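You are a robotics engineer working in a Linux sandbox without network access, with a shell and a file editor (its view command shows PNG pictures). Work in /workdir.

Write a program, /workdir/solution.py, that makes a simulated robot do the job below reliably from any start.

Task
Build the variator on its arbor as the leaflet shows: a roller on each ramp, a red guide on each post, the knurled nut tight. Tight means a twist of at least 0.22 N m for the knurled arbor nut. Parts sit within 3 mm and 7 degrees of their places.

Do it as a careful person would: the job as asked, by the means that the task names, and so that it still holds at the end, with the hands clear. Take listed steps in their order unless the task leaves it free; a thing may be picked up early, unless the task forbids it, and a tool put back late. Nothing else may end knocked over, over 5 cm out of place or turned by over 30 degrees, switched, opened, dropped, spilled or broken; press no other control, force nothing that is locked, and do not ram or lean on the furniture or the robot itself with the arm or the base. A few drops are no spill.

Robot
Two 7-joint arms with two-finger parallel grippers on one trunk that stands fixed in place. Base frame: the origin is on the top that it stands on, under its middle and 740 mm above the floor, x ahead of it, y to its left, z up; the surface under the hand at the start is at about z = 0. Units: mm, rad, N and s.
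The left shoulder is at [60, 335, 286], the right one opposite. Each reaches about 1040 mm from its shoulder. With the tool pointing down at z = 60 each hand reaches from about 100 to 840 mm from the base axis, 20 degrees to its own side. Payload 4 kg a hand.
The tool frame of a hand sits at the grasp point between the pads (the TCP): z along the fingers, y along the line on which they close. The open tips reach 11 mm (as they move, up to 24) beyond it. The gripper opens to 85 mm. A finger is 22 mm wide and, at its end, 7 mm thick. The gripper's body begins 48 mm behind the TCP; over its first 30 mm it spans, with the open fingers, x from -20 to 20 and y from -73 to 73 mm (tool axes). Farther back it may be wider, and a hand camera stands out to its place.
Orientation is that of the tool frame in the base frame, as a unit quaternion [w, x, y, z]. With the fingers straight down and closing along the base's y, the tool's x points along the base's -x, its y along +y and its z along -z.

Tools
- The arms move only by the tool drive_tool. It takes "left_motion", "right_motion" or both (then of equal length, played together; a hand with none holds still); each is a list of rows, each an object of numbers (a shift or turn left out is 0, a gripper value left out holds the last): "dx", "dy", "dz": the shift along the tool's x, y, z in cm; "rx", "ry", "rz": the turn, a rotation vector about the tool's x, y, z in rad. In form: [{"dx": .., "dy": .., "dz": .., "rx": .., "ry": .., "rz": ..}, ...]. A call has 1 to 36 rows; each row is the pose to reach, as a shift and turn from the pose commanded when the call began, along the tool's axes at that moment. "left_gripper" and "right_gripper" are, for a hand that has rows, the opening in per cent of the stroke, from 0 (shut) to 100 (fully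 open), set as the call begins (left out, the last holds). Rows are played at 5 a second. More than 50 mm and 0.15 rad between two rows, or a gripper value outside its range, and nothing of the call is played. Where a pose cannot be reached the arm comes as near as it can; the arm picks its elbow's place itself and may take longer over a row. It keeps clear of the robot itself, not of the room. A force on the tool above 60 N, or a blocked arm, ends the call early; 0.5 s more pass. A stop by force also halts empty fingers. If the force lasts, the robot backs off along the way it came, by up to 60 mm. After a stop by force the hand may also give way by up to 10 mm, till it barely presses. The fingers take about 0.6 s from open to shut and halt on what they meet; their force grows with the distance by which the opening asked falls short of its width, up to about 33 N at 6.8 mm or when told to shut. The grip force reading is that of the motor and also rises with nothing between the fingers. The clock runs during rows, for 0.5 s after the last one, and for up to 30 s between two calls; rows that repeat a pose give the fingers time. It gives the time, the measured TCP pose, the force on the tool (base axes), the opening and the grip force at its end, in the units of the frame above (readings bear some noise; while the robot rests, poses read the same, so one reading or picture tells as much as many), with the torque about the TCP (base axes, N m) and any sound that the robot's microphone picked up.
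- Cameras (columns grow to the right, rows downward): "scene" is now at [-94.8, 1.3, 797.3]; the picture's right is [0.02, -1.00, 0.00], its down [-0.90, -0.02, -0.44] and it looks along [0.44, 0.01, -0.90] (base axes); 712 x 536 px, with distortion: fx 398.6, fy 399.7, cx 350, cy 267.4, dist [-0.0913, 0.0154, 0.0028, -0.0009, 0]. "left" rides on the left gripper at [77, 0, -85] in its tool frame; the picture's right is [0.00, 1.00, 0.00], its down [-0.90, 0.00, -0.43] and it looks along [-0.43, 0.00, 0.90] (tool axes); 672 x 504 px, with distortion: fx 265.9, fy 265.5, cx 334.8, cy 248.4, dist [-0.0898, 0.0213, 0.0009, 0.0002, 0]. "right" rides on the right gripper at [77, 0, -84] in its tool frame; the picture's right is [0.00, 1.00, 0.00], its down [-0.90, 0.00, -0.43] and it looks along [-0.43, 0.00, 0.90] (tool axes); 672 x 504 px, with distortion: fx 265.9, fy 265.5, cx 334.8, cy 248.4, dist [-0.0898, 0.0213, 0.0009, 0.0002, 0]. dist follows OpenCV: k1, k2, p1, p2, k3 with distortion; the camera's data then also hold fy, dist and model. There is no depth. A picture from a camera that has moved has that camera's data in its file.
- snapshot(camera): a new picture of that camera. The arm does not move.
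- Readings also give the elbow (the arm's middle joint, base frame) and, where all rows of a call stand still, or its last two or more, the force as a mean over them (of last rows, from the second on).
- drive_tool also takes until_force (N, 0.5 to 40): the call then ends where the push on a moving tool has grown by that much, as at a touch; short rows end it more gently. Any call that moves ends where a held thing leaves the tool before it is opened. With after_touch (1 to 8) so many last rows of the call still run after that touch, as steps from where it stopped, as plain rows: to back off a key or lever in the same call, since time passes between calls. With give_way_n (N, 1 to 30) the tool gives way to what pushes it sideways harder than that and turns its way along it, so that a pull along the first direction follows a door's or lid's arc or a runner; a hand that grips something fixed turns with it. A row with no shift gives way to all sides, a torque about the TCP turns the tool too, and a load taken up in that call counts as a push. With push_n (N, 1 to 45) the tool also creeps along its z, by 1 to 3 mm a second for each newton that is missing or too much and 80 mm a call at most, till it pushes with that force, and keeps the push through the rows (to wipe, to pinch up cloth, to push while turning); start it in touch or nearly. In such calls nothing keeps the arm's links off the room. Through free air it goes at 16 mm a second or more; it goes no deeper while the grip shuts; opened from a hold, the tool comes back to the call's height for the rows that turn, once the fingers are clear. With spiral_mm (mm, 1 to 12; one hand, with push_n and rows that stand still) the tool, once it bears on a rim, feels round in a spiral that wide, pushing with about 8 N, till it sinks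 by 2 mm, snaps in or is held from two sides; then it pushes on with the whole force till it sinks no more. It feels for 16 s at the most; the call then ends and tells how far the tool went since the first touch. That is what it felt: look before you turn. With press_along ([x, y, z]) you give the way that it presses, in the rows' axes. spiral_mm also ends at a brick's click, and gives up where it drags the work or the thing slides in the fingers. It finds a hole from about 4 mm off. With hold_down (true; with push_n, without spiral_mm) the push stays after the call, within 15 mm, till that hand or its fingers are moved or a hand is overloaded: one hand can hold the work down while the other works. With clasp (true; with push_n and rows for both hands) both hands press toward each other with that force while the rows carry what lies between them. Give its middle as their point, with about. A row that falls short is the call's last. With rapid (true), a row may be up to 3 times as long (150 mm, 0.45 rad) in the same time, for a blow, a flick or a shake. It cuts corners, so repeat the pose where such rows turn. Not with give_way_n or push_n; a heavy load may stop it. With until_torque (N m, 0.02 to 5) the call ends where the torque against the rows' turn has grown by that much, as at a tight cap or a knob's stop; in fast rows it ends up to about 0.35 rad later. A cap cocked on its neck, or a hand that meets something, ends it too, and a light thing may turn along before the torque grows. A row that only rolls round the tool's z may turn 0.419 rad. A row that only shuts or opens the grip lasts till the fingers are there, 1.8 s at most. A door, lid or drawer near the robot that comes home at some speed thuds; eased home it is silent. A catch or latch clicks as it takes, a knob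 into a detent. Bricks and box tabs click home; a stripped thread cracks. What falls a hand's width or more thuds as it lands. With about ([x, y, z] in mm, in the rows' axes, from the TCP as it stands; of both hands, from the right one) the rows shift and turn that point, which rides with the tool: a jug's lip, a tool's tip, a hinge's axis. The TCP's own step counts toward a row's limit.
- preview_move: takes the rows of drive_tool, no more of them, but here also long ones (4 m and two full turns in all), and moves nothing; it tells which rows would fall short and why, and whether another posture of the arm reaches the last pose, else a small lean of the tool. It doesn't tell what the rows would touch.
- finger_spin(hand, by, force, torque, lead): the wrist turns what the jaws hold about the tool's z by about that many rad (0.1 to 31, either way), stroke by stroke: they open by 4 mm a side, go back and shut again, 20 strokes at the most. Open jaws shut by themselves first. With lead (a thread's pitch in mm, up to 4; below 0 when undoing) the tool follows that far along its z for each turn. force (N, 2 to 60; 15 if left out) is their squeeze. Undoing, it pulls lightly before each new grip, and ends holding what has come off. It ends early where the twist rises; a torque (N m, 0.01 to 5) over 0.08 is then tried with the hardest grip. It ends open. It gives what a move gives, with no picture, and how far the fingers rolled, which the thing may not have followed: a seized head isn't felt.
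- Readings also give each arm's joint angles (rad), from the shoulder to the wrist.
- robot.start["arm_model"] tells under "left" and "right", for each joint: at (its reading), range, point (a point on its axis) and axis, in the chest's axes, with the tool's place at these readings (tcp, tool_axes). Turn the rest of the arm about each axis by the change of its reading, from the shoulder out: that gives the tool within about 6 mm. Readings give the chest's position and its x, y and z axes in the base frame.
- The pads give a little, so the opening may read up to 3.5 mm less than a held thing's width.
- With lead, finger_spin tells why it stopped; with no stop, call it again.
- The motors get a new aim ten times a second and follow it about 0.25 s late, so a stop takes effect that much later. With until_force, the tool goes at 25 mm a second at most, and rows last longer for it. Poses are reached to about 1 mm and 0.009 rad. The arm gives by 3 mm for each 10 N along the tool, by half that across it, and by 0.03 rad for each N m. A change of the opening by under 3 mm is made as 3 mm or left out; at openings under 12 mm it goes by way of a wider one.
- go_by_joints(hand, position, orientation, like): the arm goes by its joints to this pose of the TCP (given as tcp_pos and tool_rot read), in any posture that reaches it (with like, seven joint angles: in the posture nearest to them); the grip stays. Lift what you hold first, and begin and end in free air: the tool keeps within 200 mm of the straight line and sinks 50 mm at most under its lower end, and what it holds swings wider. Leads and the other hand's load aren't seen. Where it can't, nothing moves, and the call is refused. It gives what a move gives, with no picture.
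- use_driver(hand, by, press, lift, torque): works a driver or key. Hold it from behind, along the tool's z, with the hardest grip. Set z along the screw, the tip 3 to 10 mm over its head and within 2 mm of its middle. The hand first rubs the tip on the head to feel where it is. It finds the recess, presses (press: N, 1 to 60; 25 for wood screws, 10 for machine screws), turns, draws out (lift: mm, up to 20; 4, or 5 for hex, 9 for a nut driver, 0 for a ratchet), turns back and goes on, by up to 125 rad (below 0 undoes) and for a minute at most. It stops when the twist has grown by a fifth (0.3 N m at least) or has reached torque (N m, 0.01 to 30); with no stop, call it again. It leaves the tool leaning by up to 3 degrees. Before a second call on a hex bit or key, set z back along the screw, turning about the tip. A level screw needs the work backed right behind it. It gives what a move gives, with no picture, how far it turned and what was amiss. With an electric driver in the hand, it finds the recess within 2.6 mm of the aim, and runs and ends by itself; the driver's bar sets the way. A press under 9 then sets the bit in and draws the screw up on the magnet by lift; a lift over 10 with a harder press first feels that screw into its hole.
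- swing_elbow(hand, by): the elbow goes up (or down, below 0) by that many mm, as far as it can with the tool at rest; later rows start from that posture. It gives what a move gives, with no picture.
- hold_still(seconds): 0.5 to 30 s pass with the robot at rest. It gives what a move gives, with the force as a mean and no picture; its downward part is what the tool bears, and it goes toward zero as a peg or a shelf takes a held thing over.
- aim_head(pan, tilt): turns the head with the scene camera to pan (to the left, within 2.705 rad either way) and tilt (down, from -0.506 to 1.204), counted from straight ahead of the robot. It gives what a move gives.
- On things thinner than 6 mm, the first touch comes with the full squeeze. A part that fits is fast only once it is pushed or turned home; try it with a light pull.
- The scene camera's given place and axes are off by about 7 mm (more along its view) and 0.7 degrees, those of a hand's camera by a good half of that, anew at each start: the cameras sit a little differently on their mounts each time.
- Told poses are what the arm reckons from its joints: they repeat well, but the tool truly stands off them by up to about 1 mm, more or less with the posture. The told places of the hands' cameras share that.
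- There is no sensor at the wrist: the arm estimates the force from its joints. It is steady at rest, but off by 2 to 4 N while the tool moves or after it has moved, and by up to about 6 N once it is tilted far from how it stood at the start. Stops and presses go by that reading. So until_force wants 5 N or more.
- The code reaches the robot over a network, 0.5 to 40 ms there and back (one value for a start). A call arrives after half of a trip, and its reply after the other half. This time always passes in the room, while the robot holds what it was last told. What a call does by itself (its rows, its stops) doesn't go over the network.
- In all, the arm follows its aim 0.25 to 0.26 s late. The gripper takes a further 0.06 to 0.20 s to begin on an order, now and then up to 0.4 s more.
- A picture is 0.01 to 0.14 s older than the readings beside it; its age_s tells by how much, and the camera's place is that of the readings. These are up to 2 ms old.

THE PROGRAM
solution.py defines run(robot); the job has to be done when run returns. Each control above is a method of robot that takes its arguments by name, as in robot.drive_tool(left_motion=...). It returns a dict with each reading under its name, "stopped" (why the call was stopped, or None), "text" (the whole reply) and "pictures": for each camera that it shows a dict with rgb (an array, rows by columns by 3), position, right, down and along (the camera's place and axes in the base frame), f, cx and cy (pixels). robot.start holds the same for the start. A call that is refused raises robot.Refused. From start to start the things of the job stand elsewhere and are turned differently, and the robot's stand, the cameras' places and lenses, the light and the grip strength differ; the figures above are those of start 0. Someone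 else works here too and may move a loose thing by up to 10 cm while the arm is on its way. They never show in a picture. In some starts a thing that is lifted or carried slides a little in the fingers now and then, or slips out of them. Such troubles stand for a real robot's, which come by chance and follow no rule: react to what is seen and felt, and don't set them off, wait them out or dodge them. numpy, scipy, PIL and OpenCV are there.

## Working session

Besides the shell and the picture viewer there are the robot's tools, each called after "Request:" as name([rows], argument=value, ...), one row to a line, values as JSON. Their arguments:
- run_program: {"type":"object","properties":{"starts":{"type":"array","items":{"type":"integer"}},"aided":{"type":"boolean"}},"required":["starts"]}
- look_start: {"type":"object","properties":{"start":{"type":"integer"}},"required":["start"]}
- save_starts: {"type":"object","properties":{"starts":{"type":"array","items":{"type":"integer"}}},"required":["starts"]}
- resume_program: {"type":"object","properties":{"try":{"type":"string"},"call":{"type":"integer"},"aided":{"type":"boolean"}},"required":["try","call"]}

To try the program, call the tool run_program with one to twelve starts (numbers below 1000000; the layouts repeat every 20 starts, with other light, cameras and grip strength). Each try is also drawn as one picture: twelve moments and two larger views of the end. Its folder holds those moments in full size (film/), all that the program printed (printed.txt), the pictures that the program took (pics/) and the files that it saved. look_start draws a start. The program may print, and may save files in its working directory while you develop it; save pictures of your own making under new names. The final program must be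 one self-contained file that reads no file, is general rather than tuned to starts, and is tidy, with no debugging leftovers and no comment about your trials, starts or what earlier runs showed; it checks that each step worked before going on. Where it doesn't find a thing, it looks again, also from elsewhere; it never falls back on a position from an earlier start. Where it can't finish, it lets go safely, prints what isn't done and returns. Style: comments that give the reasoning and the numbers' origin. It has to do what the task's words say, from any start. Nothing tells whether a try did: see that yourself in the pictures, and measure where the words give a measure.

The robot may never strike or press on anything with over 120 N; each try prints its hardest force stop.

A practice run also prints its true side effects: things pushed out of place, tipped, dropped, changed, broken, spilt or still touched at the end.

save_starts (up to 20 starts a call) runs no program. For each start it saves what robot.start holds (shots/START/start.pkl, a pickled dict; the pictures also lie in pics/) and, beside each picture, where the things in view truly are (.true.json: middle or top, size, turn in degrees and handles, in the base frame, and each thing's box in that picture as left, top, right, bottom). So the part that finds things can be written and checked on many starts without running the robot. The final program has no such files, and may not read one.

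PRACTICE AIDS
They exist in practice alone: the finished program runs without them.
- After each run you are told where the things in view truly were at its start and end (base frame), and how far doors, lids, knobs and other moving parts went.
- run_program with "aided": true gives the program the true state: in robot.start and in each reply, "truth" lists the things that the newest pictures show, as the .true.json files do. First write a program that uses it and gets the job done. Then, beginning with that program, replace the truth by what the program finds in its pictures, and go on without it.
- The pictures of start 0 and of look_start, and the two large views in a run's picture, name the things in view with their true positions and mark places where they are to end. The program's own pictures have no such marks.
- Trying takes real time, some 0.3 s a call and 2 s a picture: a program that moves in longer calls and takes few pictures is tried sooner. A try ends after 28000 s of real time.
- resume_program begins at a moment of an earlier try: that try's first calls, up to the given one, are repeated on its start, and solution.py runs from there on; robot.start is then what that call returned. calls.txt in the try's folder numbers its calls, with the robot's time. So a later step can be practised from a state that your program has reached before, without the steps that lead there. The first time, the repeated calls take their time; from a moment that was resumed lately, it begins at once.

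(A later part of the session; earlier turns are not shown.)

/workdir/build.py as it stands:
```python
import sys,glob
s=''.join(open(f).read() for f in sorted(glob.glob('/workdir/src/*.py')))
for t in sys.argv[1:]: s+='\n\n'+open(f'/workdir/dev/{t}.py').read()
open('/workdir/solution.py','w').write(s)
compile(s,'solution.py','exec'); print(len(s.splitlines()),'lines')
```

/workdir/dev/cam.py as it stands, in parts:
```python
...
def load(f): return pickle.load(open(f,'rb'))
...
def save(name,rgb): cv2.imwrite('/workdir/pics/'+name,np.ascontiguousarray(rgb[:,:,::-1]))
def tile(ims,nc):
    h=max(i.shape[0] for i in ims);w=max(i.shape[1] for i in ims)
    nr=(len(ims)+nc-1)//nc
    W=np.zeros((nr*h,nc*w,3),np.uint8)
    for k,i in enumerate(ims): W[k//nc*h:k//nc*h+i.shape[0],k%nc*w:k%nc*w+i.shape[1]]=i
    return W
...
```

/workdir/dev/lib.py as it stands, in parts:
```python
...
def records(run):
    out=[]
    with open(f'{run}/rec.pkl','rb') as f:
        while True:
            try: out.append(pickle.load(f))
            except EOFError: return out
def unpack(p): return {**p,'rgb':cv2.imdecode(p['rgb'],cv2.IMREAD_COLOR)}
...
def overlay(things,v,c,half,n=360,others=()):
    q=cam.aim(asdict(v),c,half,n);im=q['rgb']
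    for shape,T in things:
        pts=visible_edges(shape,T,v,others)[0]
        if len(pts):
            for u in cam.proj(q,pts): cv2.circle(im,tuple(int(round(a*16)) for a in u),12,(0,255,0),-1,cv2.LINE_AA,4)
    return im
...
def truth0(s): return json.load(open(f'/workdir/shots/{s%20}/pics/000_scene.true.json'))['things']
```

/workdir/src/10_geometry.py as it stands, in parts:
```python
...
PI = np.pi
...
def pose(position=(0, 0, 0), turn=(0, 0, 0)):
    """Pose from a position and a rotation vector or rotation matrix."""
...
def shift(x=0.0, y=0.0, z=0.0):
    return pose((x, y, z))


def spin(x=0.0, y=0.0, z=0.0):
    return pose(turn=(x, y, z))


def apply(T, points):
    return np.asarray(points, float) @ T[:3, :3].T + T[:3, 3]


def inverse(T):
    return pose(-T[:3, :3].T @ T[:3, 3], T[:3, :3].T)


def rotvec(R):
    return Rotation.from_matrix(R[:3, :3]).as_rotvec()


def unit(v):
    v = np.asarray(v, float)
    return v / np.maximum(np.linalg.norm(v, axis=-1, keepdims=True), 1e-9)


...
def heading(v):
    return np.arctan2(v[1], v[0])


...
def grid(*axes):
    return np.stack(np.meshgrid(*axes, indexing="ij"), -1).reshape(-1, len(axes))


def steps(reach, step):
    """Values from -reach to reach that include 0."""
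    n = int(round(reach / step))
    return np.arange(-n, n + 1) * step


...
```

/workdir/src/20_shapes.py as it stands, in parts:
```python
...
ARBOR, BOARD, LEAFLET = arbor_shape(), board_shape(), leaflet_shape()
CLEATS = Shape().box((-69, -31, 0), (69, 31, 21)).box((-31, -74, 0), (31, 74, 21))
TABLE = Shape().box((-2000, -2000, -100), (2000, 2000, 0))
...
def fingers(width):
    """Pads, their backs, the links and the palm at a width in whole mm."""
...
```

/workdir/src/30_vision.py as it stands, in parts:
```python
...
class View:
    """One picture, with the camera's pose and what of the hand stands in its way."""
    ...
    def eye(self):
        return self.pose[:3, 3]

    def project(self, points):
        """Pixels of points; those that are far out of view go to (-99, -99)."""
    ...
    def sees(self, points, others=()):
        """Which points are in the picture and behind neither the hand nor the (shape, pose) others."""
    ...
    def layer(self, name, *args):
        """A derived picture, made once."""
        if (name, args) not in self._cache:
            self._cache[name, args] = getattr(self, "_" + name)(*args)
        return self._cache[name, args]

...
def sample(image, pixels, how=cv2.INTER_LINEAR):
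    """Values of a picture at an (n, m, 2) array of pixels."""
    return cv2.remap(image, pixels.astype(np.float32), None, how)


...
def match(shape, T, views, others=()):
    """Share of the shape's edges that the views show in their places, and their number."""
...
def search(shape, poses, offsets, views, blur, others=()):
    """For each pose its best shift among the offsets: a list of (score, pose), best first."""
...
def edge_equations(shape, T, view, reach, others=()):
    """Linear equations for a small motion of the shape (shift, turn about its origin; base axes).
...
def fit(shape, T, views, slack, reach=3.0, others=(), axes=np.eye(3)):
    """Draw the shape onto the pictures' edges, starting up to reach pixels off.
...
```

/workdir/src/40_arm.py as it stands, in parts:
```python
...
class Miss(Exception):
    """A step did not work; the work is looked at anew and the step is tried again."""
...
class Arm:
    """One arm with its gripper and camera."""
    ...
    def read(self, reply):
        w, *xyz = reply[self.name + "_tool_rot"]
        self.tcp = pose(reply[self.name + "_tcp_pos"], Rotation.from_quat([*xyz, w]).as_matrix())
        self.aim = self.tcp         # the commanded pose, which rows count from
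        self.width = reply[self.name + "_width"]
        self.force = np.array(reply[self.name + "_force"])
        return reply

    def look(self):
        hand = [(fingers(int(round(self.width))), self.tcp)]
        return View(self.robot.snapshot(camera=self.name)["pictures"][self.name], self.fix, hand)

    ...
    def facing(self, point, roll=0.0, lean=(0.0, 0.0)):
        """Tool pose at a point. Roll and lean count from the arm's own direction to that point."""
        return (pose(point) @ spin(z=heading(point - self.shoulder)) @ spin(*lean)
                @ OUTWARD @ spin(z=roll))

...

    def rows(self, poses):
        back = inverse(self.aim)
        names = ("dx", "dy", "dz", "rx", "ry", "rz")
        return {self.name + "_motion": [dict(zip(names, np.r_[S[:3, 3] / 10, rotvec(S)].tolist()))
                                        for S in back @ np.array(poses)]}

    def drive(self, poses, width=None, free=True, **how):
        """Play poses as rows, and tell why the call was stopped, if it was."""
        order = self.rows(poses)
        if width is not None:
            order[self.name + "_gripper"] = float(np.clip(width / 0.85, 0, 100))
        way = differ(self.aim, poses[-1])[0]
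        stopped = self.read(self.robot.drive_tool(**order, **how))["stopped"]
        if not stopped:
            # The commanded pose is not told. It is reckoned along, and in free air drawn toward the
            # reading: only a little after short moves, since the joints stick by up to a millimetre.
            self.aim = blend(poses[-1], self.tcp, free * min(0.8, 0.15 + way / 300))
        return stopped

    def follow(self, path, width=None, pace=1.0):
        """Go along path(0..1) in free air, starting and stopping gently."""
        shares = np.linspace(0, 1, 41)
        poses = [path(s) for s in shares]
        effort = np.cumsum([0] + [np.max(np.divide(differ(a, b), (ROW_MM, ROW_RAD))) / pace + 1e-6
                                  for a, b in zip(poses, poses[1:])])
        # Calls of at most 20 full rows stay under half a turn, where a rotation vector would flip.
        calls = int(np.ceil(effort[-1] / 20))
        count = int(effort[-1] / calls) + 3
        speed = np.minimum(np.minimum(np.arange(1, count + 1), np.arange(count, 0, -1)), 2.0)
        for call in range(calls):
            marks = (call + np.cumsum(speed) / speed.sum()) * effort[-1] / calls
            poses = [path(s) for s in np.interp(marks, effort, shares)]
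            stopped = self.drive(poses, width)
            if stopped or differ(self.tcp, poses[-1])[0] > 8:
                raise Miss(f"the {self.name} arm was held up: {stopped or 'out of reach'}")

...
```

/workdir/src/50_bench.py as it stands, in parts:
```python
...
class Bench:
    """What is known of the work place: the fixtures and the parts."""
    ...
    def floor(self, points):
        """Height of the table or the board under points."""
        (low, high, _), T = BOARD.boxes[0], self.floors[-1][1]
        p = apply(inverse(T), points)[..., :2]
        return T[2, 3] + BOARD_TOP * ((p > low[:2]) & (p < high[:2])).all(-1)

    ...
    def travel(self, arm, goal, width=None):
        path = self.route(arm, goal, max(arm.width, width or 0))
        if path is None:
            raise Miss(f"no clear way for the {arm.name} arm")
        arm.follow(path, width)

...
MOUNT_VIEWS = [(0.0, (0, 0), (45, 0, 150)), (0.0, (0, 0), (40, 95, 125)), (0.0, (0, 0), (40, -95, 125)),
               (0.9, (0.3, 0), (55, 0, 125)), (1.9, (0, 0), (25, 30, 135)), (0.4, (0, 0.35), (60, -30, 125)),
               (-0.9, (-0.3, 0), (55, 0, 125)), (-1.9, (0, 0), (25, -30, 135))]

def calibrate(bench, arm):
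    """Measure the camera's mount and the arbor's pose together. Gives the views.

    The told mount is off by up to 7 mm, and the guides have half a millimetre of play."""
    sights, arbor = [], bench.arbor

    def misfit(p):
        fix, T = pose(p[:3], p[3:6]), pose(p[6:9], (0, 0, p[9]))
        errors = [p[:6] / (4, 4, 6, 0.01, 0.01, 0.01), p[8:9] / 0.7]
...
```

```bash
cd /workdir && python - <<'E'
s=open('/workdir/src/40_arm.py').read()
old=s[s.index('    def rows(self, poses):'):s.index('    def drive(')]
new='''    def rows(self, poses):
        rows, turn = [], np.zeros(3)
        for S in inverse(self.aim) @ np.array(poses):
            # Past half a turn the rotation vector has to go on growing instead of flipping.
            short = rotvec(S)
            turn = min(short, short - 2 * PI * unit(short), key=lambda r: np.linalg.norm(r - turn))
            rows.append(dict(zip(("dx", "dy", "dz", "rx", "ry", "rz"), np.r_[S[:3, 3] / 10, turn].tolist())))
            if np.linalg.norm(turn) > 5.4:
                break
        return {self.name + "_motion": rows}

'''
s=s.replace(old,new).replace("        # Calls of at most 20 full rows stay under half a turn, where a rotation vector would flip.\n","")
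open('/workdir/src/40_arm.py','w').write(s)
E
python build.py rec p_survey
```

```text
864 lines
```

Request:
run_program(starts=[2])

```text
start 2: the program ran to its end; ended at 91 s after 84 calls; force stops 0; side effects: none; picture: runs/008_start2/film.png
truly, at the start (base frame, mm): brass spacer middle [265.0, 280.0, 23.0], turned -90.0 degrees; drive boss middle [179.0, 144.0, 12.0], turned 86.0 degrees; variator pulley middle [395.0, 330.0, 33.0], turned -90.0 degrees; roller weight middle [255.0, 10.0, 21.0], turned -90.0 degrees; roller weight middle [255.0, -45.0, 21.0], turned -90.0 degrees; roller weight middle [255.0, -100.0, 21.0], turned -90.0 degrees; roller weight middle [310.0, 10.0, 21.0], turned -90.0 degrees; roller weight middle [310.0, -45.0, 21.0], turned -90.0 degrees; roller weight middle [310.0, -100.0, 21.0], turned -90.0 degrees; ramp plate middle [415.0, -30.0, 26.0], turned -90.0 degrees; slide guide middle [283.0, -197.0, 21.0], turned -130.0 degrees; slide guide middle [341.0, -197.0, 21.0], turned 125.0 degrees; slide guide middle [489.0, -135.0, 21.0], turned 136.0 degrees; arbor washer middle [435.0, -135.0, 22.0], turned -90.0 degrees; knurled arbor nut middle [199.0, 415.0, 14.0], turned 25.0 degrees; variator leaflet middle [613.0, 101.0, 133.0], turned -91.0 degrees
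truly, at the end (base frame, mm): brass spacer middle [265.0, 280.0, 23.0], turned -90.0 degrees; drive boss middle [179.0, 144.0, 12.0], turned 86.0 degrees; variator pulley middle [395.0, 330.0, 33.0], turned -90.0 degrees; roller weight middle [255.0, 10.0, 21.0], turned -90.0 degrees; roller weight middle [255.0, -45.0, 21.0], turned -90.0 degrees; roller weight middle [255.0, -100.0, 21.0], turned -90.0 degrees; roller weight middle [310.0, 10.0, 21.0], turned -90.0 degrees; roller weight middle [310.0, -45.0, 21.0], turned -90.0 degrees; roller weight middle [310.0, -100.0, 21.0], turned -90.0 degrees; ramp plate middle [415.0, -30.0, 26.0], turned -90.0 degrees; slide guide middle [283.0, -197.0, 21.0], turned -130.0 degrees; slide guide middle [341.0, -197.0, 21.0], turned 125.0 degrees; slide guide middle [489.0, -135.0, 21.0], turned 136.0 degrees; arbor washer middle [435.0, -135.0, 22.0], turned -90.0 degrees; knurled arbor nut middle [199.0, 415.0, 14.0], turned 25.0 degrees
[25 34s] left fix [ 1.   -0.82  6.42] [-0.5   0.2   0.67] arbor [359.83 140.65   0.2 ] -0.1966346688548264
[67 76s] right fix [-0.26  1.03 -9.56] [ 0.06 -0.25  0.89] arbor [360.09 140.33  -0.79] -0.06384497697812447
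```

Request:
run_program(starts=[29,32,24,31,30,37,15])

```text
start 29: the program ran to its end; ended at 90 s after 85 calls; force stops 0; side effects: none; picture: runs/009_start29/film.png
truly, at the start (base frame, mm): brass spacer middle [215.0, 230.0, 23.0], turned -90.0 degrees; drive boss middle [128.0, 295.0, 12.0], turned -91.0 degrees; variator pulley middle [345.0, 280.0, 33.0], turned -90.0 degrees; roller weight middle [205.0, -40.0, 21.0], turned -90.0 degrees; roller weight middle [205.0, -95.0, 21.0], turned -90.0 degrees; roller weight middle [205.0, -150.0, 21.0], turned -90.0 degrees; roller weight middle [260.0, -40.0, 21.0], turned -90.0 degrees; roller weight middle [260.0, -95.0, 21.0], turned -90.0 degrees; roller weight middle [260.0, -150.0, 21.0], turned -90.0 degrees; ramp plate middle [365.0, -80.0, 26.0], turned -90.0 degrees; slide guide middle [175.0, -8.0, 21.0], turned -81.0 degrees; slide guide middle [288.0, -278.0, 9.0], turned 92.0 degrees; slide guide middle [337.0, -175.0, 21.0], turned -151.0 degrees; arbor washer middle [385.0, -185.0, 22.0], turned -90.0 degrees; knurled arbor nut middle [137.0, 338.0, 8.0], turned -175.0 degrees; variator leaflet middle [563.0, 144.0, 133.0], turned -90.0 degrees
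truly, at the end (base frame, mm): brass spacer middle [215.0, 230.0, 23.0], turned -90.0 degrees; drive boss middle [128.0, 295.0, 12.0], turned -91.0 degrees; variator pulley middle [345.0, 280.0, 33.0], turned -90.0 degrees; roller weight middle [205.0, -40.0, 21.0], turned -90.0 degrees; roller weight middle [205.0, -95.0, 21.0], turned -90.0 degrees; roller weight middle [205.0, -150.0, 21.0], turned -90.0 degrees; roller weight middle [260.0, -40.0, 21.0], turned -90.0 degrees; roller weight middle [260.0, -95.0, 21.0], turned -90.0 degrees; roller weight middle [260.0, -150.0, 21.0], turned -90.0 degrees; ramp plate middle [365.0, -80.0, 26.0], turned -90.0 degrees; slide guide middle [175.0, -8.0, 21.0], turned -81.0 degrees; slide guide middle [288.0, -278.0, 9.0], turned 92.0 degrees; slide guide middle [337.0, -175.0, 21.0], turned -151.0 degrees; arbor washer middle [385.0, -185.0, 22.0], turned -90.0 degrees; knurled arbor nut middle [137.0, 338.0, 8.0], turned -175.0 degrees
[27 35s] left fix [-2.83  4.65 -0.33] [0.19 0.88 0.84] arbor [310.45  90.68  -0.19] -0.017093583594003498
[68 76s] right fix [-2.89  3.46 -2.03] [ 0.07 -0.06 -0.14] arbor [309.74  90.42  -0.36] 0.13580107264596247

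start 32: the program ran to its end; ended at 88 s after 85 calls; force stops 0; side effects: none; picture: runs/009_start32/film.png
truly, at the start (base frame, mm): brass spacer middle [215.0, 180.0, 23.0], turned -90.0 degrees; drive boss middle [170.0, 372.0, 29.0], turned -89.0 degrees; variator pulley middle [345.0, 230.0, 33.0], turned -90.0 degrees; roller weight middle [205.0, -90.0, 21.0], turned -90.0 degrees; roller weight middle [205.0, -145.0, 21.0], turned -90.0 degrees; roller weight middle [205.0, -200.0, 21.0], turned -90.0 degrees; roller weight middle [260.0, -90.0, 21.0], turned -90.0 degrees; roller weight middle [260.0, -145.0, 21.0], turned -90.0 degrees; roller weight middle [260.0, -200.0, 21.0], turned -90.0 degrees; ramp plate middle [365.0, -130.0, 26.0], turned -90.0 degrees; slide guide middle [137.0, -272.0, 9.0], turned 48.0 degrees; slide guide middle [426.0, -259.0, 21.0], turned 107.0 degrees; slide guide middle [447.0, -229.0, 9.0], turned 178.0 degrees; arbor washer middle [385.0, -235.0, 22.0], turned -90.0 degrees; knurled arbor nut middle [150.0, 168.0, 14.0], turned 13.0 degrees; variator leaflet middle [553.0, 98.0, 133.0], turned -90.0 degrees
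truly, at the end (base frame, mm): brass spacer middle [215.0, 180.0, 23.0], turned -90.0 degrees; drive boss middle [170.0, 372.0, 29.0], turned -89.0 degrees; variator pulley middle [345.0, 230.0, 33.0], turned -90.0 degrees; roller weight middle [205.0, -90.0, 21.0], turned -90.0 degrees; roller weight middle [205.0, -145.0, 21.0], turned -90.0 degrees; roller weight middle [205.0, -200.0, 21.0], turned -90.0 degrees; roller weight middle [260.0, -90.0, 21.0], turned -90.0 degrees; roller weight middle [260.0, -145.0, 21.0], turned -90.0 degrees; roller weight middle [260.0, -200.0, 21.0], turned -90.0 degrees; ramp plate middle [365.0, -130.0, 26.0], turned -90.0 degrees; slide guide middle [137.0, -272.0, 9.0], turned 48.0 degrees; slide guide middle [426.0, -259.0, 21.0], turned 107.0 degrees; slide guide middle [447.0, -229.0, 9.0], turned 178.0 degrees; arbor washer middle [385.0, -235.0, 22.0], turned -90.0 degrees; knurled arbor nut middle [150.0, 168.0, 14.0], turned 13.0 degrees
[27 34s] left fix [ 0.42 -2.99  0.21] [-0.76 -1.24 -0.12] arbor [309.8   40.78  -0.68] -0.10690721046891975
[68 74s] right fix [ 0.55 -3.57 -0.33] [0.01 0.97 0.09] arbor [309.14  39.79  -0.26] 0.005905871645637001

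start 24: the program ran to its end; ended at 89 s after 85 calls; force stops 0; side effects: none; picture: runs/009_start24/film.png
truly, at the start (base frame, mm): brass spacer middle [265.0, 230.0, 23.0], turned -90.0 degrees; drive boss middle [177.0, 141.0, 12.0], turned -90.0 degrees; variator pulley middle [395.0, 280.0, 33.0], turned -90.0 degrees; roller weight middle [255.0, -40.0, 21.0], turned -90.0 degrees; roller weight middle [255.0, -95.0, 21.0], turned -90.0 degrees; roller weight middle [255.0, -150.0, 21.0], turned -90.0 degrees; roller weight middle [310.0, -40.0, 21.0], turned -90.0 degrees; roller weight middle [310.0, -95.0, 21.0], turned -90.0 degrees; roller weight middle [310.0, -150.0, 21.0], turned -90.0 degrees; ramp plate middle [415.0, -80.0, 26.0], turned -90.0 degrees; slide guide middle [176.0, -204.0, 6.0], turned -146.0 degrees; slide guide middle [338.0, -181.0, 21.0], turned 78.0 degrees; slide guide middle [397.0, -200.0, 21.0], turned -77.0 degrees; arbor washer middle [435.0, -185.0, 22.0], turned -90.0 degrees; knurled arbor nut middle [264.0, 290.0, 20.0], turned -71.0 degrees; variator leaflet middle [608.0, 20.0, 133.0], turned -91.0 degrees
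truly, at the end (base frame, mm): brass spacer middle [265.0, 230.0, 23.0], turned -90.0 degrees; drive boss middle [177.0, 141.0, 12.0], turned -90.0 degrees; variator pulley middle [395.0, 280.0, 33.0], turned -90.0 degrees; roller weight middle [255.0, -40.0, 21.0], turned -90.0 degrees; roller weight middle [255.0, -95.0, 21.0], turned -90.0 degrees; roller weight middle [255.0, -150.0, 21.0], turned -90.0 degrees; roller weight middle [310.0, -40.0, 21.0], turned -90.0 degrees; roller weight middle [310.0, -95.0, 21.0], turned -90.0 degrees; roller weight middle [310.0, -150.0, 21.0], turned -90.0 degrees; ramp plate middle [415.0, -80.0, 26.0], turned -90.0 degrees; slide guide middle [176.0, -204.0, 6.0], turned -146.0 degrees; slide guide middle [338.0, -181.0, 21.0], turned 78.0 degrees; slide guide middle [397.0, -200.0, 21.0], turned -77.0 degrees; arbor washer middle [435.0, -185.0, 22.0], turned -90.0 degrees; knurled arbor nut middle [264.0, 290.0, 20.0], turned -71.0 degrees
[27 35s] left fix [3.9  1.05 1.7 ] [-0.4   0.04  0.01] arbor [359.49  89.78  -0.11] -0.26877668317525666
[68 75s] right fix [ 2.8  -2.12  0.77] [ 0.34 -0.43  1.16] arbor [359.49  90.49  -0.32] 0.015911855839106287

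start 31: the program ran to its end; ended at 92 s after 85 calls; force stops 0; side effects: none; picture: runs/009_start31/film.png
truly, at the start (base frame, mm): brass spacer middle [265.0, 230.0, 23.0], turned -90.0 degrees; drive boss middle [162.0, -4.0, 17.0], turned -79.0 degrees; variator pulley middle [395.0, 280.0, 33.0], turned -90.0 degrees; roller weight middle [255.0, -40.0, 21.0], turned -90.0 degrees; roller weight middle [255.0, -95.0, 21.0], turned -90.0 degrees; roller weight middle [255.0, -150.0, 21.0], turned -90.0 degrees; roller weight middle [310.0, -40.0, 21.0], turned -90.0 degrees; roller weight middle [310.0, -95.0, 21.0], turned -90.0 degrees; roller weight middle [310.0, -150.0, 21.0], turned -90.0 degrees; ramp plate middle [415.0, -80.0, 26.0], turned -90.0 degrees; slide guide middle [199.0, -144.0, 8.0], turned 91.0 degrees; slide guide middle [488.0, -237.0, 21.0], turned 117.0 degrees; slide guide middle [376.0, -277.0, 9.0], turned 30.0 degrees; arbor washer middle [435.0, -185.0, 22.0], turned -90.0 degrees; knurled arbor nut middle [176.0, 239.0, 8.0], turned -127.0 degrees; variator leaflet middle [603.0, 111.0, 133.0], turned -90.0 degrees
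truly, at the end (base frame, mm): brass spacer middle [265.0, 230.0, 23.0], turned -90.0 degrees; drive boss middle [162.0, -4.0, 17.0], turned -79.0 degrees; variator pulley middle [395.0, 280.0, 33.0], turned -90.0 degrees; roller weight middle [255.0, -40.0, 21.0], turned -90.0 degrees; roller weight middle [255.0, -95.0, 21.0], turned -90.0 degrees; roller weight middle [255.0, -150.0, 21.0], turned -90.0 degrees; roller weight middle [310.0, -40.0, 21.0], turned -90.0 degrees; roller weight middle [310.0, -95.0, 21.0], turned -90.0 degrees; roller weight middle [310.0, -150.0, 21.0], turned -90.0 degrees; ramp plate middle [415.0, -80.0, 26.0], turned -90.0 degrees; slide guide middle [199.0, -144.0, 8.0], turned 91.0 degrees; slide guide middle [488.0, -237.0, 21.0], turned 117.0 degrees; slide guide middle [376.0, -277.0, 9.0], turned 30.0 degrees; arbor washer middle [435.0, -185.0, 22.0], turned -90.0 degrees; knurled arbor nut middle [176.0, 239.0, 8.0], turned -127.0 degrees
[27 36s] left fix [ 1.16  0.03 -3.93] [-0.44  0.23  0.16] arbor [360.63  90.83  -0.25] -0.014389230383905983
[68 77s] right fix [  2.52   3.22 -12.45] [ 0.25  0.01 -0.39] arbor [360.06  90.86   0.67] 0.8974145701131188

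start 30: the program ran to its end; ended at 89 s after 85 calls; force stops 0; side effects: none; picture: runs/009_start30/film.png
truly, at the start (base frame, mm): brass spacer middle [265.0, 230.0, 23.0], turned -90.0 degrees; drive boss middle [214.0, 210.0, 29.0], turned 36.0 degrees; variator pulley middle [395.0, 280.0, 33.0], turned -90.0 degrees; roller weight middle [255.0, -40.0, 21.0], turned -90.0 degrees; roller weight middle [255.0, -95.0, 21.0], turned -90.0 degrees; roller weight middle [255.0, -150.0, 21.0], turned -90.0 degrees; roller weight middle [310.0, -40.0, 21.0], turned -90.0 degrees; roller weight middle [310.0, -95.0, 21.0], turned -90.0 degrees; roller weight middle [310.0, -150.0, 21.0], turned -90.0 degrees; ramp plate middle [415.0, -80.0, 26.0], turned -90.0 degrees; slide guide middle [181.0, 14.0, 9.0], turned -38.0 degrees; slide guide middle [299.0, 0.0, 21.0], turned -143.0 degrees; slide guide middle [537.0, -217.0, 6.0], turned 31.0 degrees; arbor washer middle [435.0, -185.0, 22.0], turned -90.0 degrees; knurled arbor nut middle [179.0, 351.0, 8.0], turned 13.0 degrees; variator arbor middle [360.0, 90.0, 63.0], turned -90.0 degrees
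truly, at the end (base frame, mm): brass spacer middle [265.0, 230.0, 23.0], turned -90.0 degrees; drive boss middle [214.0, 210.0, 29.0], turned 36.0 degrees; variator pulley middle [395.0, 280.0, 33.0], turned -90.0 degrees; roller weight middle [255.0, -40.0, 21.0], turned -90.0 degrees; roller weight middle [255.0, -95.0, 21.0], turned -90.0 degrees; roller weight middle [255.0, -150.0, 21.0], turned -90.0 degrees; roller weight middle [310.0, -40.0, 21.0], turned -90.0 degrees; roller weight middle [310.0, -95.0, 21.0], turned -90.0 degrees; roller weight middle [310.0, -150.0, 21.0], turned -90.0 degrees; ramp plate middle [415.0, -80.0, 26.0], turned -90.0 degrees; slide guide middle [181.0, 14.0, 9.0], turned -38.0 degrees; slide guide middle [299.0, 0.0, 21.0], turned -143.0 degrees; slide guide middle [537.0, -217.0, 6.0], turned 31.0 degrees; arbor washer middle [435.0, -185.0, 22.0], turned -90.0 degrees; knurled arbor nut middle [179.0, 351.0, 8.0], turned 13.0 degrees
[27 35s] left fix [ 2.38  0.56 -5.61] [-0.57 -0.95  0.23] arbor [359.87  90.53  -0.91] -0.17968745547832582
[68 75s] right fix [ 0.18 -1.04  1.19] [-0.08  0.16  0.66] arbor [359.6   90.38  -0.4 ] 0.10670736567300071

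start 37: the program ran to its end; ended at 91 s after 85 calls; force stops 0; side effects: none; picture: runs/009_start37/film.png
truly, at the start (base frame, mm): brass spacer middle [265.0, 230.0, 23.0], turned -90.0 degrees; drive boss middle [164.0, 114.0, 17.0], turned -46.0 degrees; variator pulley middle [395.0, 280.0, 33.0], turned -90.0 degrees; roller weight middle [255.0, -40.0, 21.0], turned -90.0 degrees; roller weight middle [255.0, -95.0, 21.0], turned -90.0 degrees; roller weight middle [255.0, -150.0, 21.0], turned -90.0 degrees; roller weight middle [310.0, -40.0, 21.0], turned -90.0 degrees; roller weight middle [310.0, -95.0, 21.0], turned -90.0 degrees; roller weight middle [310.0, -150.0, 21.0], turned -90.0 degrees; ramp plate middle [415.0, -80.0, 26.0], turned -90.0 degrees; slide guide middle [189.0, -215.0, 9.0], turned -52.0 degrees; slide guide middle [387.0, -178.0, 21.0], turned 166.0 degrees; slide guide middle [475.0, -212.0, 21.0], turned 140.0 degrees; arbor washer middle [435.0, -185.0, 22.0], turned -90.0 degrees; knurled arbor nut middle [200.0, 165.0, 14.0], turned 176.0 degrees; variator leaflet middle [608.0, 79.0, 133.0], turned -90.0 degrees
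truly, at the end (base frame, mm): brass spacer middle [265.0, 230.0, 23.0], turned -90.0 degrees; drive boss middle [164.0, 114.0, 17.0], turned -46.0 degrees; variator pulley middle [395.0, 280.0, 33.0], turned -90.0 degrees; roller weight middle [255.0, -40.0, 21.0], turned -90.0 degrees; roller weight middle [255.0, -95.0, 21.0], turned -90.0 degrees; roller weight middle [255.0, -150.0, 21.0], turned -90.0 degrees; roller weight middle [310.0, -40.0, 21.0], turned -90.0 degrees; roller weight middle [310.0, -95.0, 21.0], turned -90.0 degrees; roller weight middle [310.0, -150.0, 21.0], turned -90.0 degrees; ramp plate middle [415.0, -80.0, 26.0], turned -90.0 degrees; slide guide middle [189.0, -215.0, 9.0], turned -52.0 degrees; slide guide middle [387.0, -178.0, 21.0], turned 166.0 degrees; slide guide middle [475.0, -212.0, 21.0], turned 140.0 degrees; arbor washer middle [435.0, -185.0, 22.0], turned -90.0 degrees; knurled arbor nut middle [200.0, 165.0, 14.0], turned 176.0 degrees
[27 35s] left fix [ 1.1  -0.61  6.87] [-0.46  0.21  0.44] arbor [360.55  90.06  -0.37] -0.23715508805370847
[68 76s] right fix [-3.    0.4  -4.03] [-0.33  0.54 -0.11] arbor [360.58  90.15  -0.03] -0.22486733235797018

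start 15: the program ran to its end; ended at 92 s after 84 calls; force stops 0; side effects: none; picture: runs/009_start15/film.png
truly, at the start (base frame, mm): brass spacer middle [265.0, 280.0, 23.0], turned -90.0 degrees; drive boss middle [212.0, 227.0, 29.0], turned 94.0 degrees; variator pulley middle [395.0, 330.0, 33.0], turned -90.0 degrees; roller weight middle [255.0, 10.0, 21.0], turned -90.0 degrees; roller weight middle [255.0, -45.0, 21.0], turned -90.0 degrees; roller weight middle [255.0, -100.0, 21.0], turned -90.0 degrees; roller weight middle [310.0, 10.0, 21.0], turned -90.0 degrees; roller weight middle [310.0, -45.0, 21.0], turned -90.0 degrees; roller weight middle [310.0, -100.0, 21.0], turned -90.0 degrees; ramp plate middle [415.0, -30.0, 26.0], turned -90.0 degrees; slide guide middle [213.0, -6.0, 21.0], turned -144.0 degrees; slide guide middle [485.0, -220.0, 9.0], turned 83.0 degrees; slide guide middle [473.0, -116.0, 21.0], turned 142.0 degrees; arbor washer middle [435.0, -135.0, 22.0], turned -90.0 degrees; knurled arbor nut middle [281.0, 469.0, 20.0], turned 113.0 degrees; variator leaflet middle [605.0, 145.0, 133.0], turned -91.0 degrees
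truly, at the end (base frame, mm): brass spacer middle [265.0, 280.0, 23.0], turned -90.0 degrees; drive boss middle [212.0, 227.0, 29.0], turned 94.0 degrees; variator pulley middle [395.0, 330.0, 33.0], turned -90.0 degrees; roller weight middle [255.0, 10.0, 21.0], turned -90.0 degrees; roller weight middle [255.0, -45.0, 21.0], turned -90.0 degrees; roller weight middle [255.0, -100.0, 21.0], turned -90.0 degrees; roller weight middle [310.0, 10.0, 21.0], turned -90.0 degrees; roller weight middle [310.0, -45.0, 21.0], turned -90.0 degrees; roller weight middle [310.0, -100.0, 21.0], turned -90.0 degrees; ramp plate middle [415.0, -30.0, 26.0], turned -90.0 degrees; slide guide middle [213.0, -6.0, 21.0], turned -144.0 degrees; slide guide middle [485.0, -220.0, 9.0], turned 83.0 degrees; slide guide middle [473.0, -116.0, 21.0], turned 142.0 degrees; arbor washer middle [435.0, -135.0, 22.0], turned -90.0 degrees; knurled arbor nut middle [281.0, 469.0, 20.0], turned 113.0 degrees
[25 35s] left fix [ 1.28 -0.71  3.34] [-0.12 -0.23 -0.01] arbor [360.06 139.95  -0.03] -0.09166540855340266
[67 77s] right fix [-2.08 -0.82  5.65] [0.74 0.66 0.4 ] arbor [360.28 138.83  -0.3 ] 0.030127592325319693
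```

```bash
cd /workdir && cat >> dev/lib.py <<'E'
class End(BaseException): pass
class Replay:
    class Refused(Exception): pass
    def __init__(s,run,stop=None):
        s.R=records(run); s.n=0; s.stop=stop; s.start=s._get(0)
    def _get(s,i):
        r=dict(s.R[i][2])
        if r.get('pictures'): r['pictures']={c:unpack(p) for c,p in r['pictures'].items()}
        return r
    def __getattr__(s,name):
        def call(**kw):
            if name=='preview_move' and (s.n+1>=len(s.R) or s.R[s.n+1][0]!=name): return {}
            s.n+=1
            while s.n<len(s.R) and s.R[s.n][0]=='preview_move' and name!='preview_move': s.n+=1
            if s.n>=len(s.R) or s.n==s.stop: raise End()
            if s.R[s.n][0]!=name: print('DIVERGED at',s.n,name,s.R[s.n][0]); raise End()
            if 'refused' in s.R[s.n][2]: raise s.Refused(s.R[s.n][2]['refused'])
            return s._get(s.n)
        return call
def views_of(run,fixes=None):
    """{call number: View}"""
    R=records(run);out={};last=R[0][2]
    if fixes is None:
        st=pickle.load(open(f'{run}/state.pkl','rb'));fixes={h:st[h][0] for h in('left','right') if h in st}
    for n,(name,kw,r) in enumerate(R):
        if 'time_s' in r and 'left_tcp_pos' in r: last=r
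        if name=='snapshot':
            c=kw['camera'];hand=[]
            if c!='scene':
                w,*q=last[c+'_tool_rot'];hand=[(fingers(int(round(last[c+'_width']))),pose(last[c+'_tcp_pos'],Rotation.from_quat([*q,w]).as_matrix()))]
            out[n]=View(unpack(r['pictures'][c]),fixes.get(c,np.eye(4)),hand);out[n].cam=c
    return out
E
cat > /tmp/t3.py <<'E'
exec(open('/workdir/dev/lib.py').read())
run='runs/009_start31';V=views_of(run);st=pickle.load(open(run+'/state.pkl','rb'))
ims=[]
for h in('left','right'):
  fix,A,n0,n1,n2=st[h]
  for n,v in V.items():
    if n0<n<=n1:
        T=fit(ARBOR,A,[v],(10,10,10,.03,.03,.03),4)
        print(h,n,'%.2f %.2f'%(match(ARBOR,A,[v])[0],match(ARBOR,T,[v])[0]),T[:3,3]-A[:3,3],rotvec(T@inverse(A))*100)
        if h=='right': ims.append(overlay([(ARBOR,A)],v,apply(A,(0,0,40)),100,400))
cam.save('a.png',cam.tile(ims,4))
E
python /tmp/t3.py
```

```text
left 6 0.85 0.86 [-0.05 -0.1  -0.  ] [-0.39 -0.39  0.02]
left 9 0.82 0.82 [-0.08 -0.07  0.11] [ 0.07  0.03 -0.06]
left 12 0.88 0.89 [ 0.1  -0.04  0.12] [-0.11  0.16  0.05]
left 15 0.86 0.87 [ 0.11 -0.22  0.11] [-0.15  0.02  0.07]
left 18 0.89 0.89 [ 0.    0.45 -0.26] [ 0.11 -0.03 -0.11]
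left 21 0.84 0.85 [ 0.09  0.09 -0.25] [-0.08 -0.38 -0.08]
left 24 0.77 0.77 [-0.03 -0.05 -0.25] [-0.33  0.22  0.06]
left 27 0.79 0.79 [-0.16 -0.1   0.29] [-0.13  0.26  0.04]
right 47 0.87 0.87 [ 0.21 -0.47 -0.04] [-0.29 -0.78 -0.1 ]
right 50 0.83 0.86 [ 0.55 -0.08  0.16] [-0.25 -0.24 -0.14]
right 53 0.70 0.85 [-1.25 -0.71 -1.85] [-0.13  0.05 -0.02]
right 56 0.80 0.81 [-0.42  0.14 -1.09] [ 0.2   0.12 -0.01]
right 59 0.83 0.83 [ 0.01 -0.25  0.39] [-0.13 -0.14 -0.13]
right 62 0.81 0.81 [-0.35 -0.19 -0.74] [-0.05  0.24  0.  ]
right 65 0.82 0.85 [ 0.01 -0.63 -0.5 ] [-0.07 -0.3  -0.08]
right 68 0.83 0.84 [0.52 0.19 0.14] [ 0.73 -0.13 -0.08]
```

```bash
cd /workdir && cat > /tmp/t3.py <<'E'
exec(open('/workdir/dev/lib.py').read())
for run in ('runs/009_start31','runs/008_start2'):
  V=views_of(run);st=pickle.load(open(run+'/state.pkl','rb'));R=records(run)
  for h in ('right','left') if '31' in run else ('right',):
    fix,A,n0,n1,n2=st[h]
    for n,v in V.items():
      if n0<n<=n1:
        T=fit(ARBOR,A,[v],(10,10,10,.03,.03,.03),4);r=R[n-1][2];t=R[n-2][2].get('time_s') or R[n-3][2].get('time_s') or R[n-4][2].get('time_s')
        print(h,n,T[:3,3]-A[:3,3],'cam',(inverse(v.hand[0][1])@v.told)[:3,3],'age',R[n][2]['pictures'][h]['age_s'],np.array(r[h+'_joint angles']),r[h+'_elbow'][2],len(R[n-1][1][h+'_motion']),round(r['time_s']-t,1))
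print(R[n-1][2]['text'])
E
python /tmp/t3.py
```

```text
right 47 [ 0.21 -0.47 -0.04] cam [ 76.08  -0.05 -83.58] age 0.026 [ 0.6   0.58 -0.56  1.6   0.34  1.06 -0.29] 639.1 21 4.9
right 50 [ 0.55 -0.08  0.16] cam [ 76.14   0.01 -83.3 ] age 0.018 [ 0.81  0.62 -0.53  1.61  0.36  1.01 -0.51] 629.2 5 2.0
right 53 [-1.25 -0.71 -1.85] cam [ 76.14   0.09 -83.23] age 0.02 [ 0.41  0.63 -0.52  1.59  0.35  1.01 -0.1 ] 627.1 7 2.3
right 56 [-0.42  0.14 -1.09] cam [ 76.06  -0.   -83.52] age 0.018 [ 0.48  0.63 -0.45  1.6  -0.05  0.99 -0.79] 627.9 10 2.9
right 59 [ 0.01 -0.25  0.39] cam [ 75.99  -0.07 -83.31] age 0.03 [ 0.97  0.7  -0.01  1.32  0.    1.12 -1.93] 608.0 11 3.1
right 62 [-0.35 -0.19 -0.74] cam [ 76.37   0.14 -83.  ] age 0.034 [ 0.77  0.86 -0.38  1.1   0.24  1.58 -0.56] 562.1 15 3.8
right 65 [ 0.01 -0.63 -0.5 ] cam [ 75.97  -0.02 -82.96] age 0.033 [ 0.76  0.67 -0.61  1.58  0.71  1.2   0.24] 617.9 13 3.5
right 68 [0.52 0.19 0.14] cam [ 76.09  -0.17 -83.25] age 0.038 [ 0.47  0.89 -0.95  1.3   0.72  1.3   1.42] 554.0 11 3.1
left 6 [-0.05 -0.1  -0.  ] cam [ 77.19  -0.87 -84.09] age 0.028 [ 0.59  0.26 -0.07  2.03  0.03  0.86 -0.03] 693.1 22 5.0
left 9 [-0.08 -0.07  0.11] cam [ 77.38  -1.24 -84.9 ] age 0.044 [ 0.37  0.32 -0.03  2.04  0.01  0.78  0.27] 685.1 5 2.2
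left 12 [ 0.1  -0.04  0.12] cam [ 77.32  -0.57 -84.65] age 0.033 [ 0.84  0.33 -0.12  2.03  0.05  0.79 -0.32] 684.1 7 2.3
left 15 [ 0.11 -0.22  0.11] cam [ 77.44  -0.6  -84.47] age 0.025 [ 0.8   0.35 -0.14  2.03  0.44  0.9   0.34] 680.9 10 2.8
left 18 [ 0.    0.45 -0.26] cam [ 77.23  -0.48 -84.4 ] age 0.039 [ 0.29  0.48 -0.49  1.8   0.28  0.92  1.67] 659.9 11 3.1
left 21 [ 0.09  0.09 -0.25] cam [ 77.31  -0.57 -84.5 ] age 0.033 [ 0.6   0.55 -0.12  1.66  0.05  1.28  0.34] 645.9 15 3.8
left 24 [-0.03 -0.05 -0.25] cam [ 77.71  -0.74 -84.62] age 0.036 [ 0.5   0.35  0.11  2.03 -0.42  0.9  -0.34] 681.0 13 3.5
left 27 [-0.16 -0.1   0.29] cam [ 77.56  -0.84 -84.19] age 0.044 [ 1.01  0.45  0.43  1.82 -0.22  0.92 -1.71] 663.9 11 3.1
right 46 [-0.13  0.36  0.42] cam [ 76.73  -0.17 -84.58] age 0.038 [ 0.76  0.64 -0.41  1.45  0.27  1.11 -0.22] 624.0 22 4.9
right 49 [ 0.28  0.04 -0.2 ] cam [ 76.79  -0.06 -84.61] age 0.049 [ 0.96  0.71 -0.4   1.4   0.29  1.09 -0.4 ] 606.0 5 1.9
right 52 [-0.57  0.1  -0.35] cam [ 76.98   0.12 -84.56] age 0.04 [ 0.58  0.69 -0.39  1.44  0.28  1.07 -0.03] 612.0 7 2.2
right 55 [-0.21 -0.15 -0.1 ] cam [ 76.88  -0.27 -84.83] age 0.035 [ 0.66  0.69 -0.3   1.43 -0.12  1.07 -0.74] 610.9 10 2.8
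right 58 [ 0.25 -0.06 -0.25] cam [ 76.64  -0.13 -84.77] age 0.017 [ 1.08  0.79  0.11  1.14 -0.08  1.22 -1.87] 582.1 11 3.0
right 61 [0.5  0.2  0.11] cam [ 76.97  -0.25 -84.58] age 0.043 [ 0.91  0.95 -0.23  0.88  0.15  1.68 -0.48] 532.0 15 3.8
right 64 [0.05 0.52 0.3 ] cam [ 76.85  -0.14 -84.47] age 0.035 [ 0.92  0.72 -0.45  1.42  0.62  1.22  0.36] 602.9 13 3.4
right 67 [ 0.2  -0.16 -0.14] cam [ 76.97  -0.28 -84.57] age 0.017 [ 0.65  0.92 -0.78  1.11  0.61  1.33  1.55] 544.1 11 2.9
time_s: 89.0
left_tcp_pos: [309.8, 580.5, 285.7]
left_tool_rot: [-0.002, 0.923, 0.385, -0.001]
left_force: [0.3, -0.6, -0.2]
left_moment: [0.13, 0.19, -0.03]
left_width: 85.1
left_grasp_force: 0.0
left_joint angles: [-0.62, 0.136, 0.194, 1.785, -0.024, 1.223, 0.03]
left_elbow: [104.0, 368.0, 702.9]
right_tcp_pos: [331.6, -496.3, 220.2]
right_tool_rot: [-0.002, 0.961, -0.275, 0.003]
right_force: [0.8, 0.6, -0.1]
right_moment: [-0.07, 0.18, 0.02]
right_width: 85.1
right_grasp_force: 0.0
right_joint angles: [-0.393, 0.127, 0.187, 2.03, -0.033, 0.983, 0.038]
right_elbow: [107.9, -356.1, 702.9]
right joints allow a turn about the tool's z of: [3.142, -3.142]
chest position: [-0.2, -0.1, 286.0]
chest axes: [[1.0, -0.0001, 0.0], [0.0001, 1.0, 0.0], [0.0, 0.0, 1.0]]
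head pan, tilt: [0.321, 0.92]
```

```bash
cd /workdir && cat > /tmp/t3.py <<'E'
exec(open('/workdir/dev/lib.py').read())
import glob
def solve(views,fix,A,loss,sig=(0.3,0.002)):
    for it in range(2):
        sights=[]
        for v in views:
            v.pose=v.told@fix
            seen=fit(ARBOR,A,[v],(10,10,10,.03,.03,.03),4)
            rows,_,w=edge_equations(ARBOR,seen,v,1.5)
            d=np.linalg.inv(rows.T*w@rows)+np.diag(np.repeat(sig,3)**2)
            sights.append((v,seen,np.linalg.cholesky(np.linalg.inv(d)).T))
        def misfit(p):
            fix,T=pose(p[:3],p[3:6]),pose(p[6:9],(0,0,p[9]))
            e=[p[:6]/(4,4,6,.01,.01,.01),p[8:9]/.7]
            for v,seen,W in sights:
                due=v.pose@inverse(v.told@fix)@T
                e.append(W@np.r_[due[:3,3]-seen[:3,3],rotvec(due@inverse(seen))])
            return np.concatenate(e)
        s=least_squares(misfit,np.r_[fix[:3,3],rotvec(fix),A[:3,3],heading(A[:3,0])],x_scale='jac',loss=loss,diff_step=None);p=s.x
        fix,A=pose(p[:3],p[3:6]),pose(p[6:9],(0,0,p[9]))
    return p,np.sqrt(np.diag(np.linalg.inv(s.jac.T@s.jac))),s.cost
for run in sorted(glob.glob('runs/00[89]*')):
  V=views_of(run);st=pickle.load(open(run+'/state.pkl','rb'))
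  for h in ('left','right'):
    fix,A,n0,n1,n2=st[h]
    p,sd,c=solve([v for n,v in V.items() if n0<n<=n1],fix,A,'linear')
    print(run[-7:],h[0],p[:3],p[3:6]*100,p[6:9],'%.2f'%(p[9]*100),'cost %.1f'%c,'moved',p[:3]-fix[:3,3])
print(sd[:3],sd[3:6]*100,sd[6:9],sd[9]*100)
E
python /tmp/t3.py
```

```text
_start2 l [ 0.83 -0.93  6.39] [-0.53  0.3   0.6 ] [359.76 140.61   0.11] -0.07 cost 9.3 moved [-0.17 -0.11 -0.02]
_start2 r [-0.24  1.02 -9.66] [-0.01 -0.27  0.9 ] [360.07 140.4   -0.66] -0.06 cost 12.0 moved [ 0.02 -0.02 -0.09]
start15 l [ 1.19 -0.87  3.45] [-0.16 -0.18 -0.  ] [360.07 139.96  -0.09] -0.08 cost 11.9 moved [-0.09 -0.16  0.11]
start15 r [-2.11 -0.95  5.79] [0.72 0.67 0.42] [360.29 138.84  -0.45] 0.02 cost 17.6 moved [-0.02 -0.14  0.14]
start24 l [3.9  1.06 1.63] [-0.42  0.04  0.01] [359.5   89.76  -0.09] -0.28 cost 15.5 moved [-0.    0.01 -0.07]
start24 r [ 3.   -2.15  0.85] [ 0.34 -0.52  1.18] [359.48  90.5   -0.38] -0.04 cost 14.8 moved [ 0.2  -0.03  0.08]
start29 l [-2.85  4.58 -0.33] [0.16 0.87 0.88] [310.43  90.67  -0.25] -0.06 cost 15.7 moved [-0.01 -0.06 -0.  ]
start29 r [-2.85  3.42 -2.01] [ 0.06 -0.1  -0.09] [309.75  90.42  -0.37] 0.08 cost 8.3 moved [ 0.04 -0.04  0.02]
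start30 l [ 2.39  0.56 -5.67] [-0.59 -0.92  0.14] [359.84  90.54  -0.88] -0.09 cost 18.8 moved [ 0.01 -0.   -0.06]
start30 r [ 0.42 -1.02  1.25] [-0.06  0.04  0.71] [359.59  90.38  -0.46] 0.05 cost 19.9 moved [0.24 0.02 0.05]
start31 l [ 1.11  0.02 -3.9 ] [-0.44  0.23  0.18] [360.64  90.87  -0.27] -0.02 cost 5.9 moved [-0.05 -0.01  0.03]
start31 r [  3.82   3.01 -12.18] [ 0.33 -0.73  0.15] [360.1   90.72  -0.1 ] -0.01 cost 16.9 moved [ 1.3  -0.21  0.27]
start32 l [ 0.44 -2.99  0.2 ] [-0.75 -1.23 -0.13] [309.79  40.8   -0.69] -0.09 cost 10.8 moved [ 0.02  0.   -0.02]
start32 r [ 0.64 -3.78 -0.31] [-0.07  0.93  0.15] [309.13  39.79  -0.36] -0.08 cost 23.1 moved [ 0.1  -0.21  0.01]
start37 l [ 1.04 -0.6   6.9 ] [-0.46  0.22  0.47] [360.54  90.11  -0.48] -0.25 cost 20.6 moved [-0.07  0.01  0.04]
start37 r [-3.06  0.34 -3.99] [-0.34  0.56 -0.13] [360.59  90.16  -0.08] -0.19 cost 13.0 moved [-0.06 -0.06  0.04]
[0.28 0.38 0.43] [0.11 0.13 0.17] [0.13 0.13 0.48] 0.20790428260791016
```

```bash
cd /workdir && python - <<'E'
s=open('/workdir/src/50_bench.py').read()
old=s[s.index('def calibrate(bench, arm):'):]
new='''def adjust(views, guesses, fix, arbor):
    """The camera's mount and the arbor's pose that agree best with all views. Corrects the views."""
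    sights = []
    for view, seen in zip(views, guesses):
        for pixels in (6, 2):
            seen = fit(ARBOR, seen, [view], (10, 10, 10, 0.03, 0.03, 0.03), pixels)
        rows, _, weights = edge_equations(ARBOR, seen, view, 1.5)
        # A view errs by its edges (a pixel each) and by the arm's own pose (0.3 mm, 2 mrad).
        doubt = np.linalg.inv(rows.T * weights @ rows + 1e-3 * np.eye(6))
        doubt += np.diag(np.repeat([0.3, 0.002], 3) ** 2)
        sights.append((view, seen, np.linalg.cholesky(np.linalg.inv(doubt)).T))

    def poses(p):
        return pose(p[:3], p[3:6]), pose(p[6:9], (0, 0, p[9]))

    def misfit(p):
        fix, arbor = poses(p)
        errors = [p[:6] / (4, 4, 6, 0.01, 0.01, 0.01), p[8:9] / 0.7]
        for view, seen, weight in sights:
            due = view.pose @ inverse(view.told @ fix) @ arbor
            errors.append(weight @ np.r_[due[:3, 3] - seen[:3, 3], rotvec(due @ inverse(seen))])
        return np.concatenate(errors)

    start = np.r_[fix[:3, 3], rotvec(fix), arbor[:3, 3], heading(arbor[:3, 0])]
    fix, arbor = poses(least_squares(misfit, start, x_scale="jac", loss="huber", f_scale=2.0).x)
    for view in views:
        view.pose = view.told @ fix
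    return fix, arbor


def calibrate(bench, arm):
    """Measure the camera's mount and the arbor's pose together. Gives the views.

    The told mount is off by about 5 mm, and the guides have half a millimetre of play."""
    views, arbor = [], bench.arbor
    for roll, lean, place in MOUNT_VIEWS:
        try:
            bench.travel(arm, arm.facing(apply(arbor, (0, 0, 28)), roll, lean) @ shift(*np.negative(place)), 85)
        except Miss:
            continue
        view = arm.look()
        near = steps(15 if views else 39, 1.5)
        score, seen = search(ARBOR, [arbor @ spin(z=yaw) for yaw in steps(0.04, 0.02)],
                             grid(near, near, [0]), [view], 1.5)[0]
        if score > 0.12:
            arm.fix, arbor = adjust(views + [view], [arbor] * len(views) + [seen], arm.fix, arbor)
            views.append(view)
    views = [view for view in views if match(ARBOR, arbor, [view])[0] > 0.35]
    if len(views) < 4:
        raise Miss(f"the {arm.name} camera did not see the arbor well enough")
    arm.fix, arm.arbor = adjust(views, [arbor] * len(views), arm.fix, arbor)
    return views
'''
s=s.replace(old,new)
open('/workdir/src/50_bench.py','w').write(s)
E
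cat >> dev/lib.py <<'E'
def survey_of(run):
    """bench, survey views, calibration views, truth"""
    V=views_of(run);st=pickle.load(open(run+'/state.pkl','rb'));rp=Replay(run)
    arms=[Arm(rp,n) for n in('left','right')];b=Bench(arms);A=st['right'][1]
    b.arbor=A;b.floors=[(TABLE,np.eye(4)),(BOARD,A)];b.fixtures=[(ARBOR,A),(CLEATS,A),(LEAFLET,A@st['leaflet'])]
    sv=[v for h in('left','right') for n,v in V.items() if st[h][3]<n<=st[h][4]]
    cv=[v for h in('left','right') for n,v in V.items() if st[h][2]<n<=st[h][3]]
    return b,sv,cv,truth0(int(run.split('start')[1]))
E
cat > /tmp/t4.py <<'E'
exec(open('/workdir/dev/lib.py').read())
import time
rows=[]
for run in ('runs/009_start29','runs/009_start32','runs/009_start30'):
    b,sv,cv,T=survey_of(run);t=time.time()
    xs=np.arange(640,60,-3.);ys=np.arange(600,-500,-3.);P=grid(xs,ys,[0]);P[:,2]=b.floor(P)+10;sh=(len(xs),len(ys))
    O=np.zeros((*sh,3));W=np.zeros(sh)+1e-6;C=np.zeros(sh);S=np.zeros(sh);N=np.zeros(sh)
    for v in sv:
        seen=v.sees(P,b.body+b.fixtures).reshape(sh);px=v.project(P).reshape(*sh,2)
        d=np.linalg.norm(P-v.eye,axis=1).reshape(sh);w=cv2.erode(seen.astype(np.uint8),np.ones((5,5)))*(300/d)**4;N+=w>0.1
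        O+=sample(v.layer('smooth'),px)*w[...,None];W+=w
        f=v.layer('field',0);m=np.linalg.norm(f,axis=2)
        c=cv2.GaussianBlur(m,(0,0),6)-np.linalg.norm(cv2.GaussianBlur(f,(0,0),6),axis=2);C+=sample(c,px)*w
    print(time.time()-t)
    rows.append(np.hstack([O/W[...,None],np.dstack([np.clip(C/W*700,0,255)]*3),np.dstack([N*50]*3).clip(0,255)]))
cam.save('a.png',cv2.resize(np.vstack(rows).astype(np.uint8),None,fx=1.4,fy=1.4))
E
python /tmp/t4.py
```

```text
2.3190512657165527
2.0756800174713135
2.1597535610198975
```

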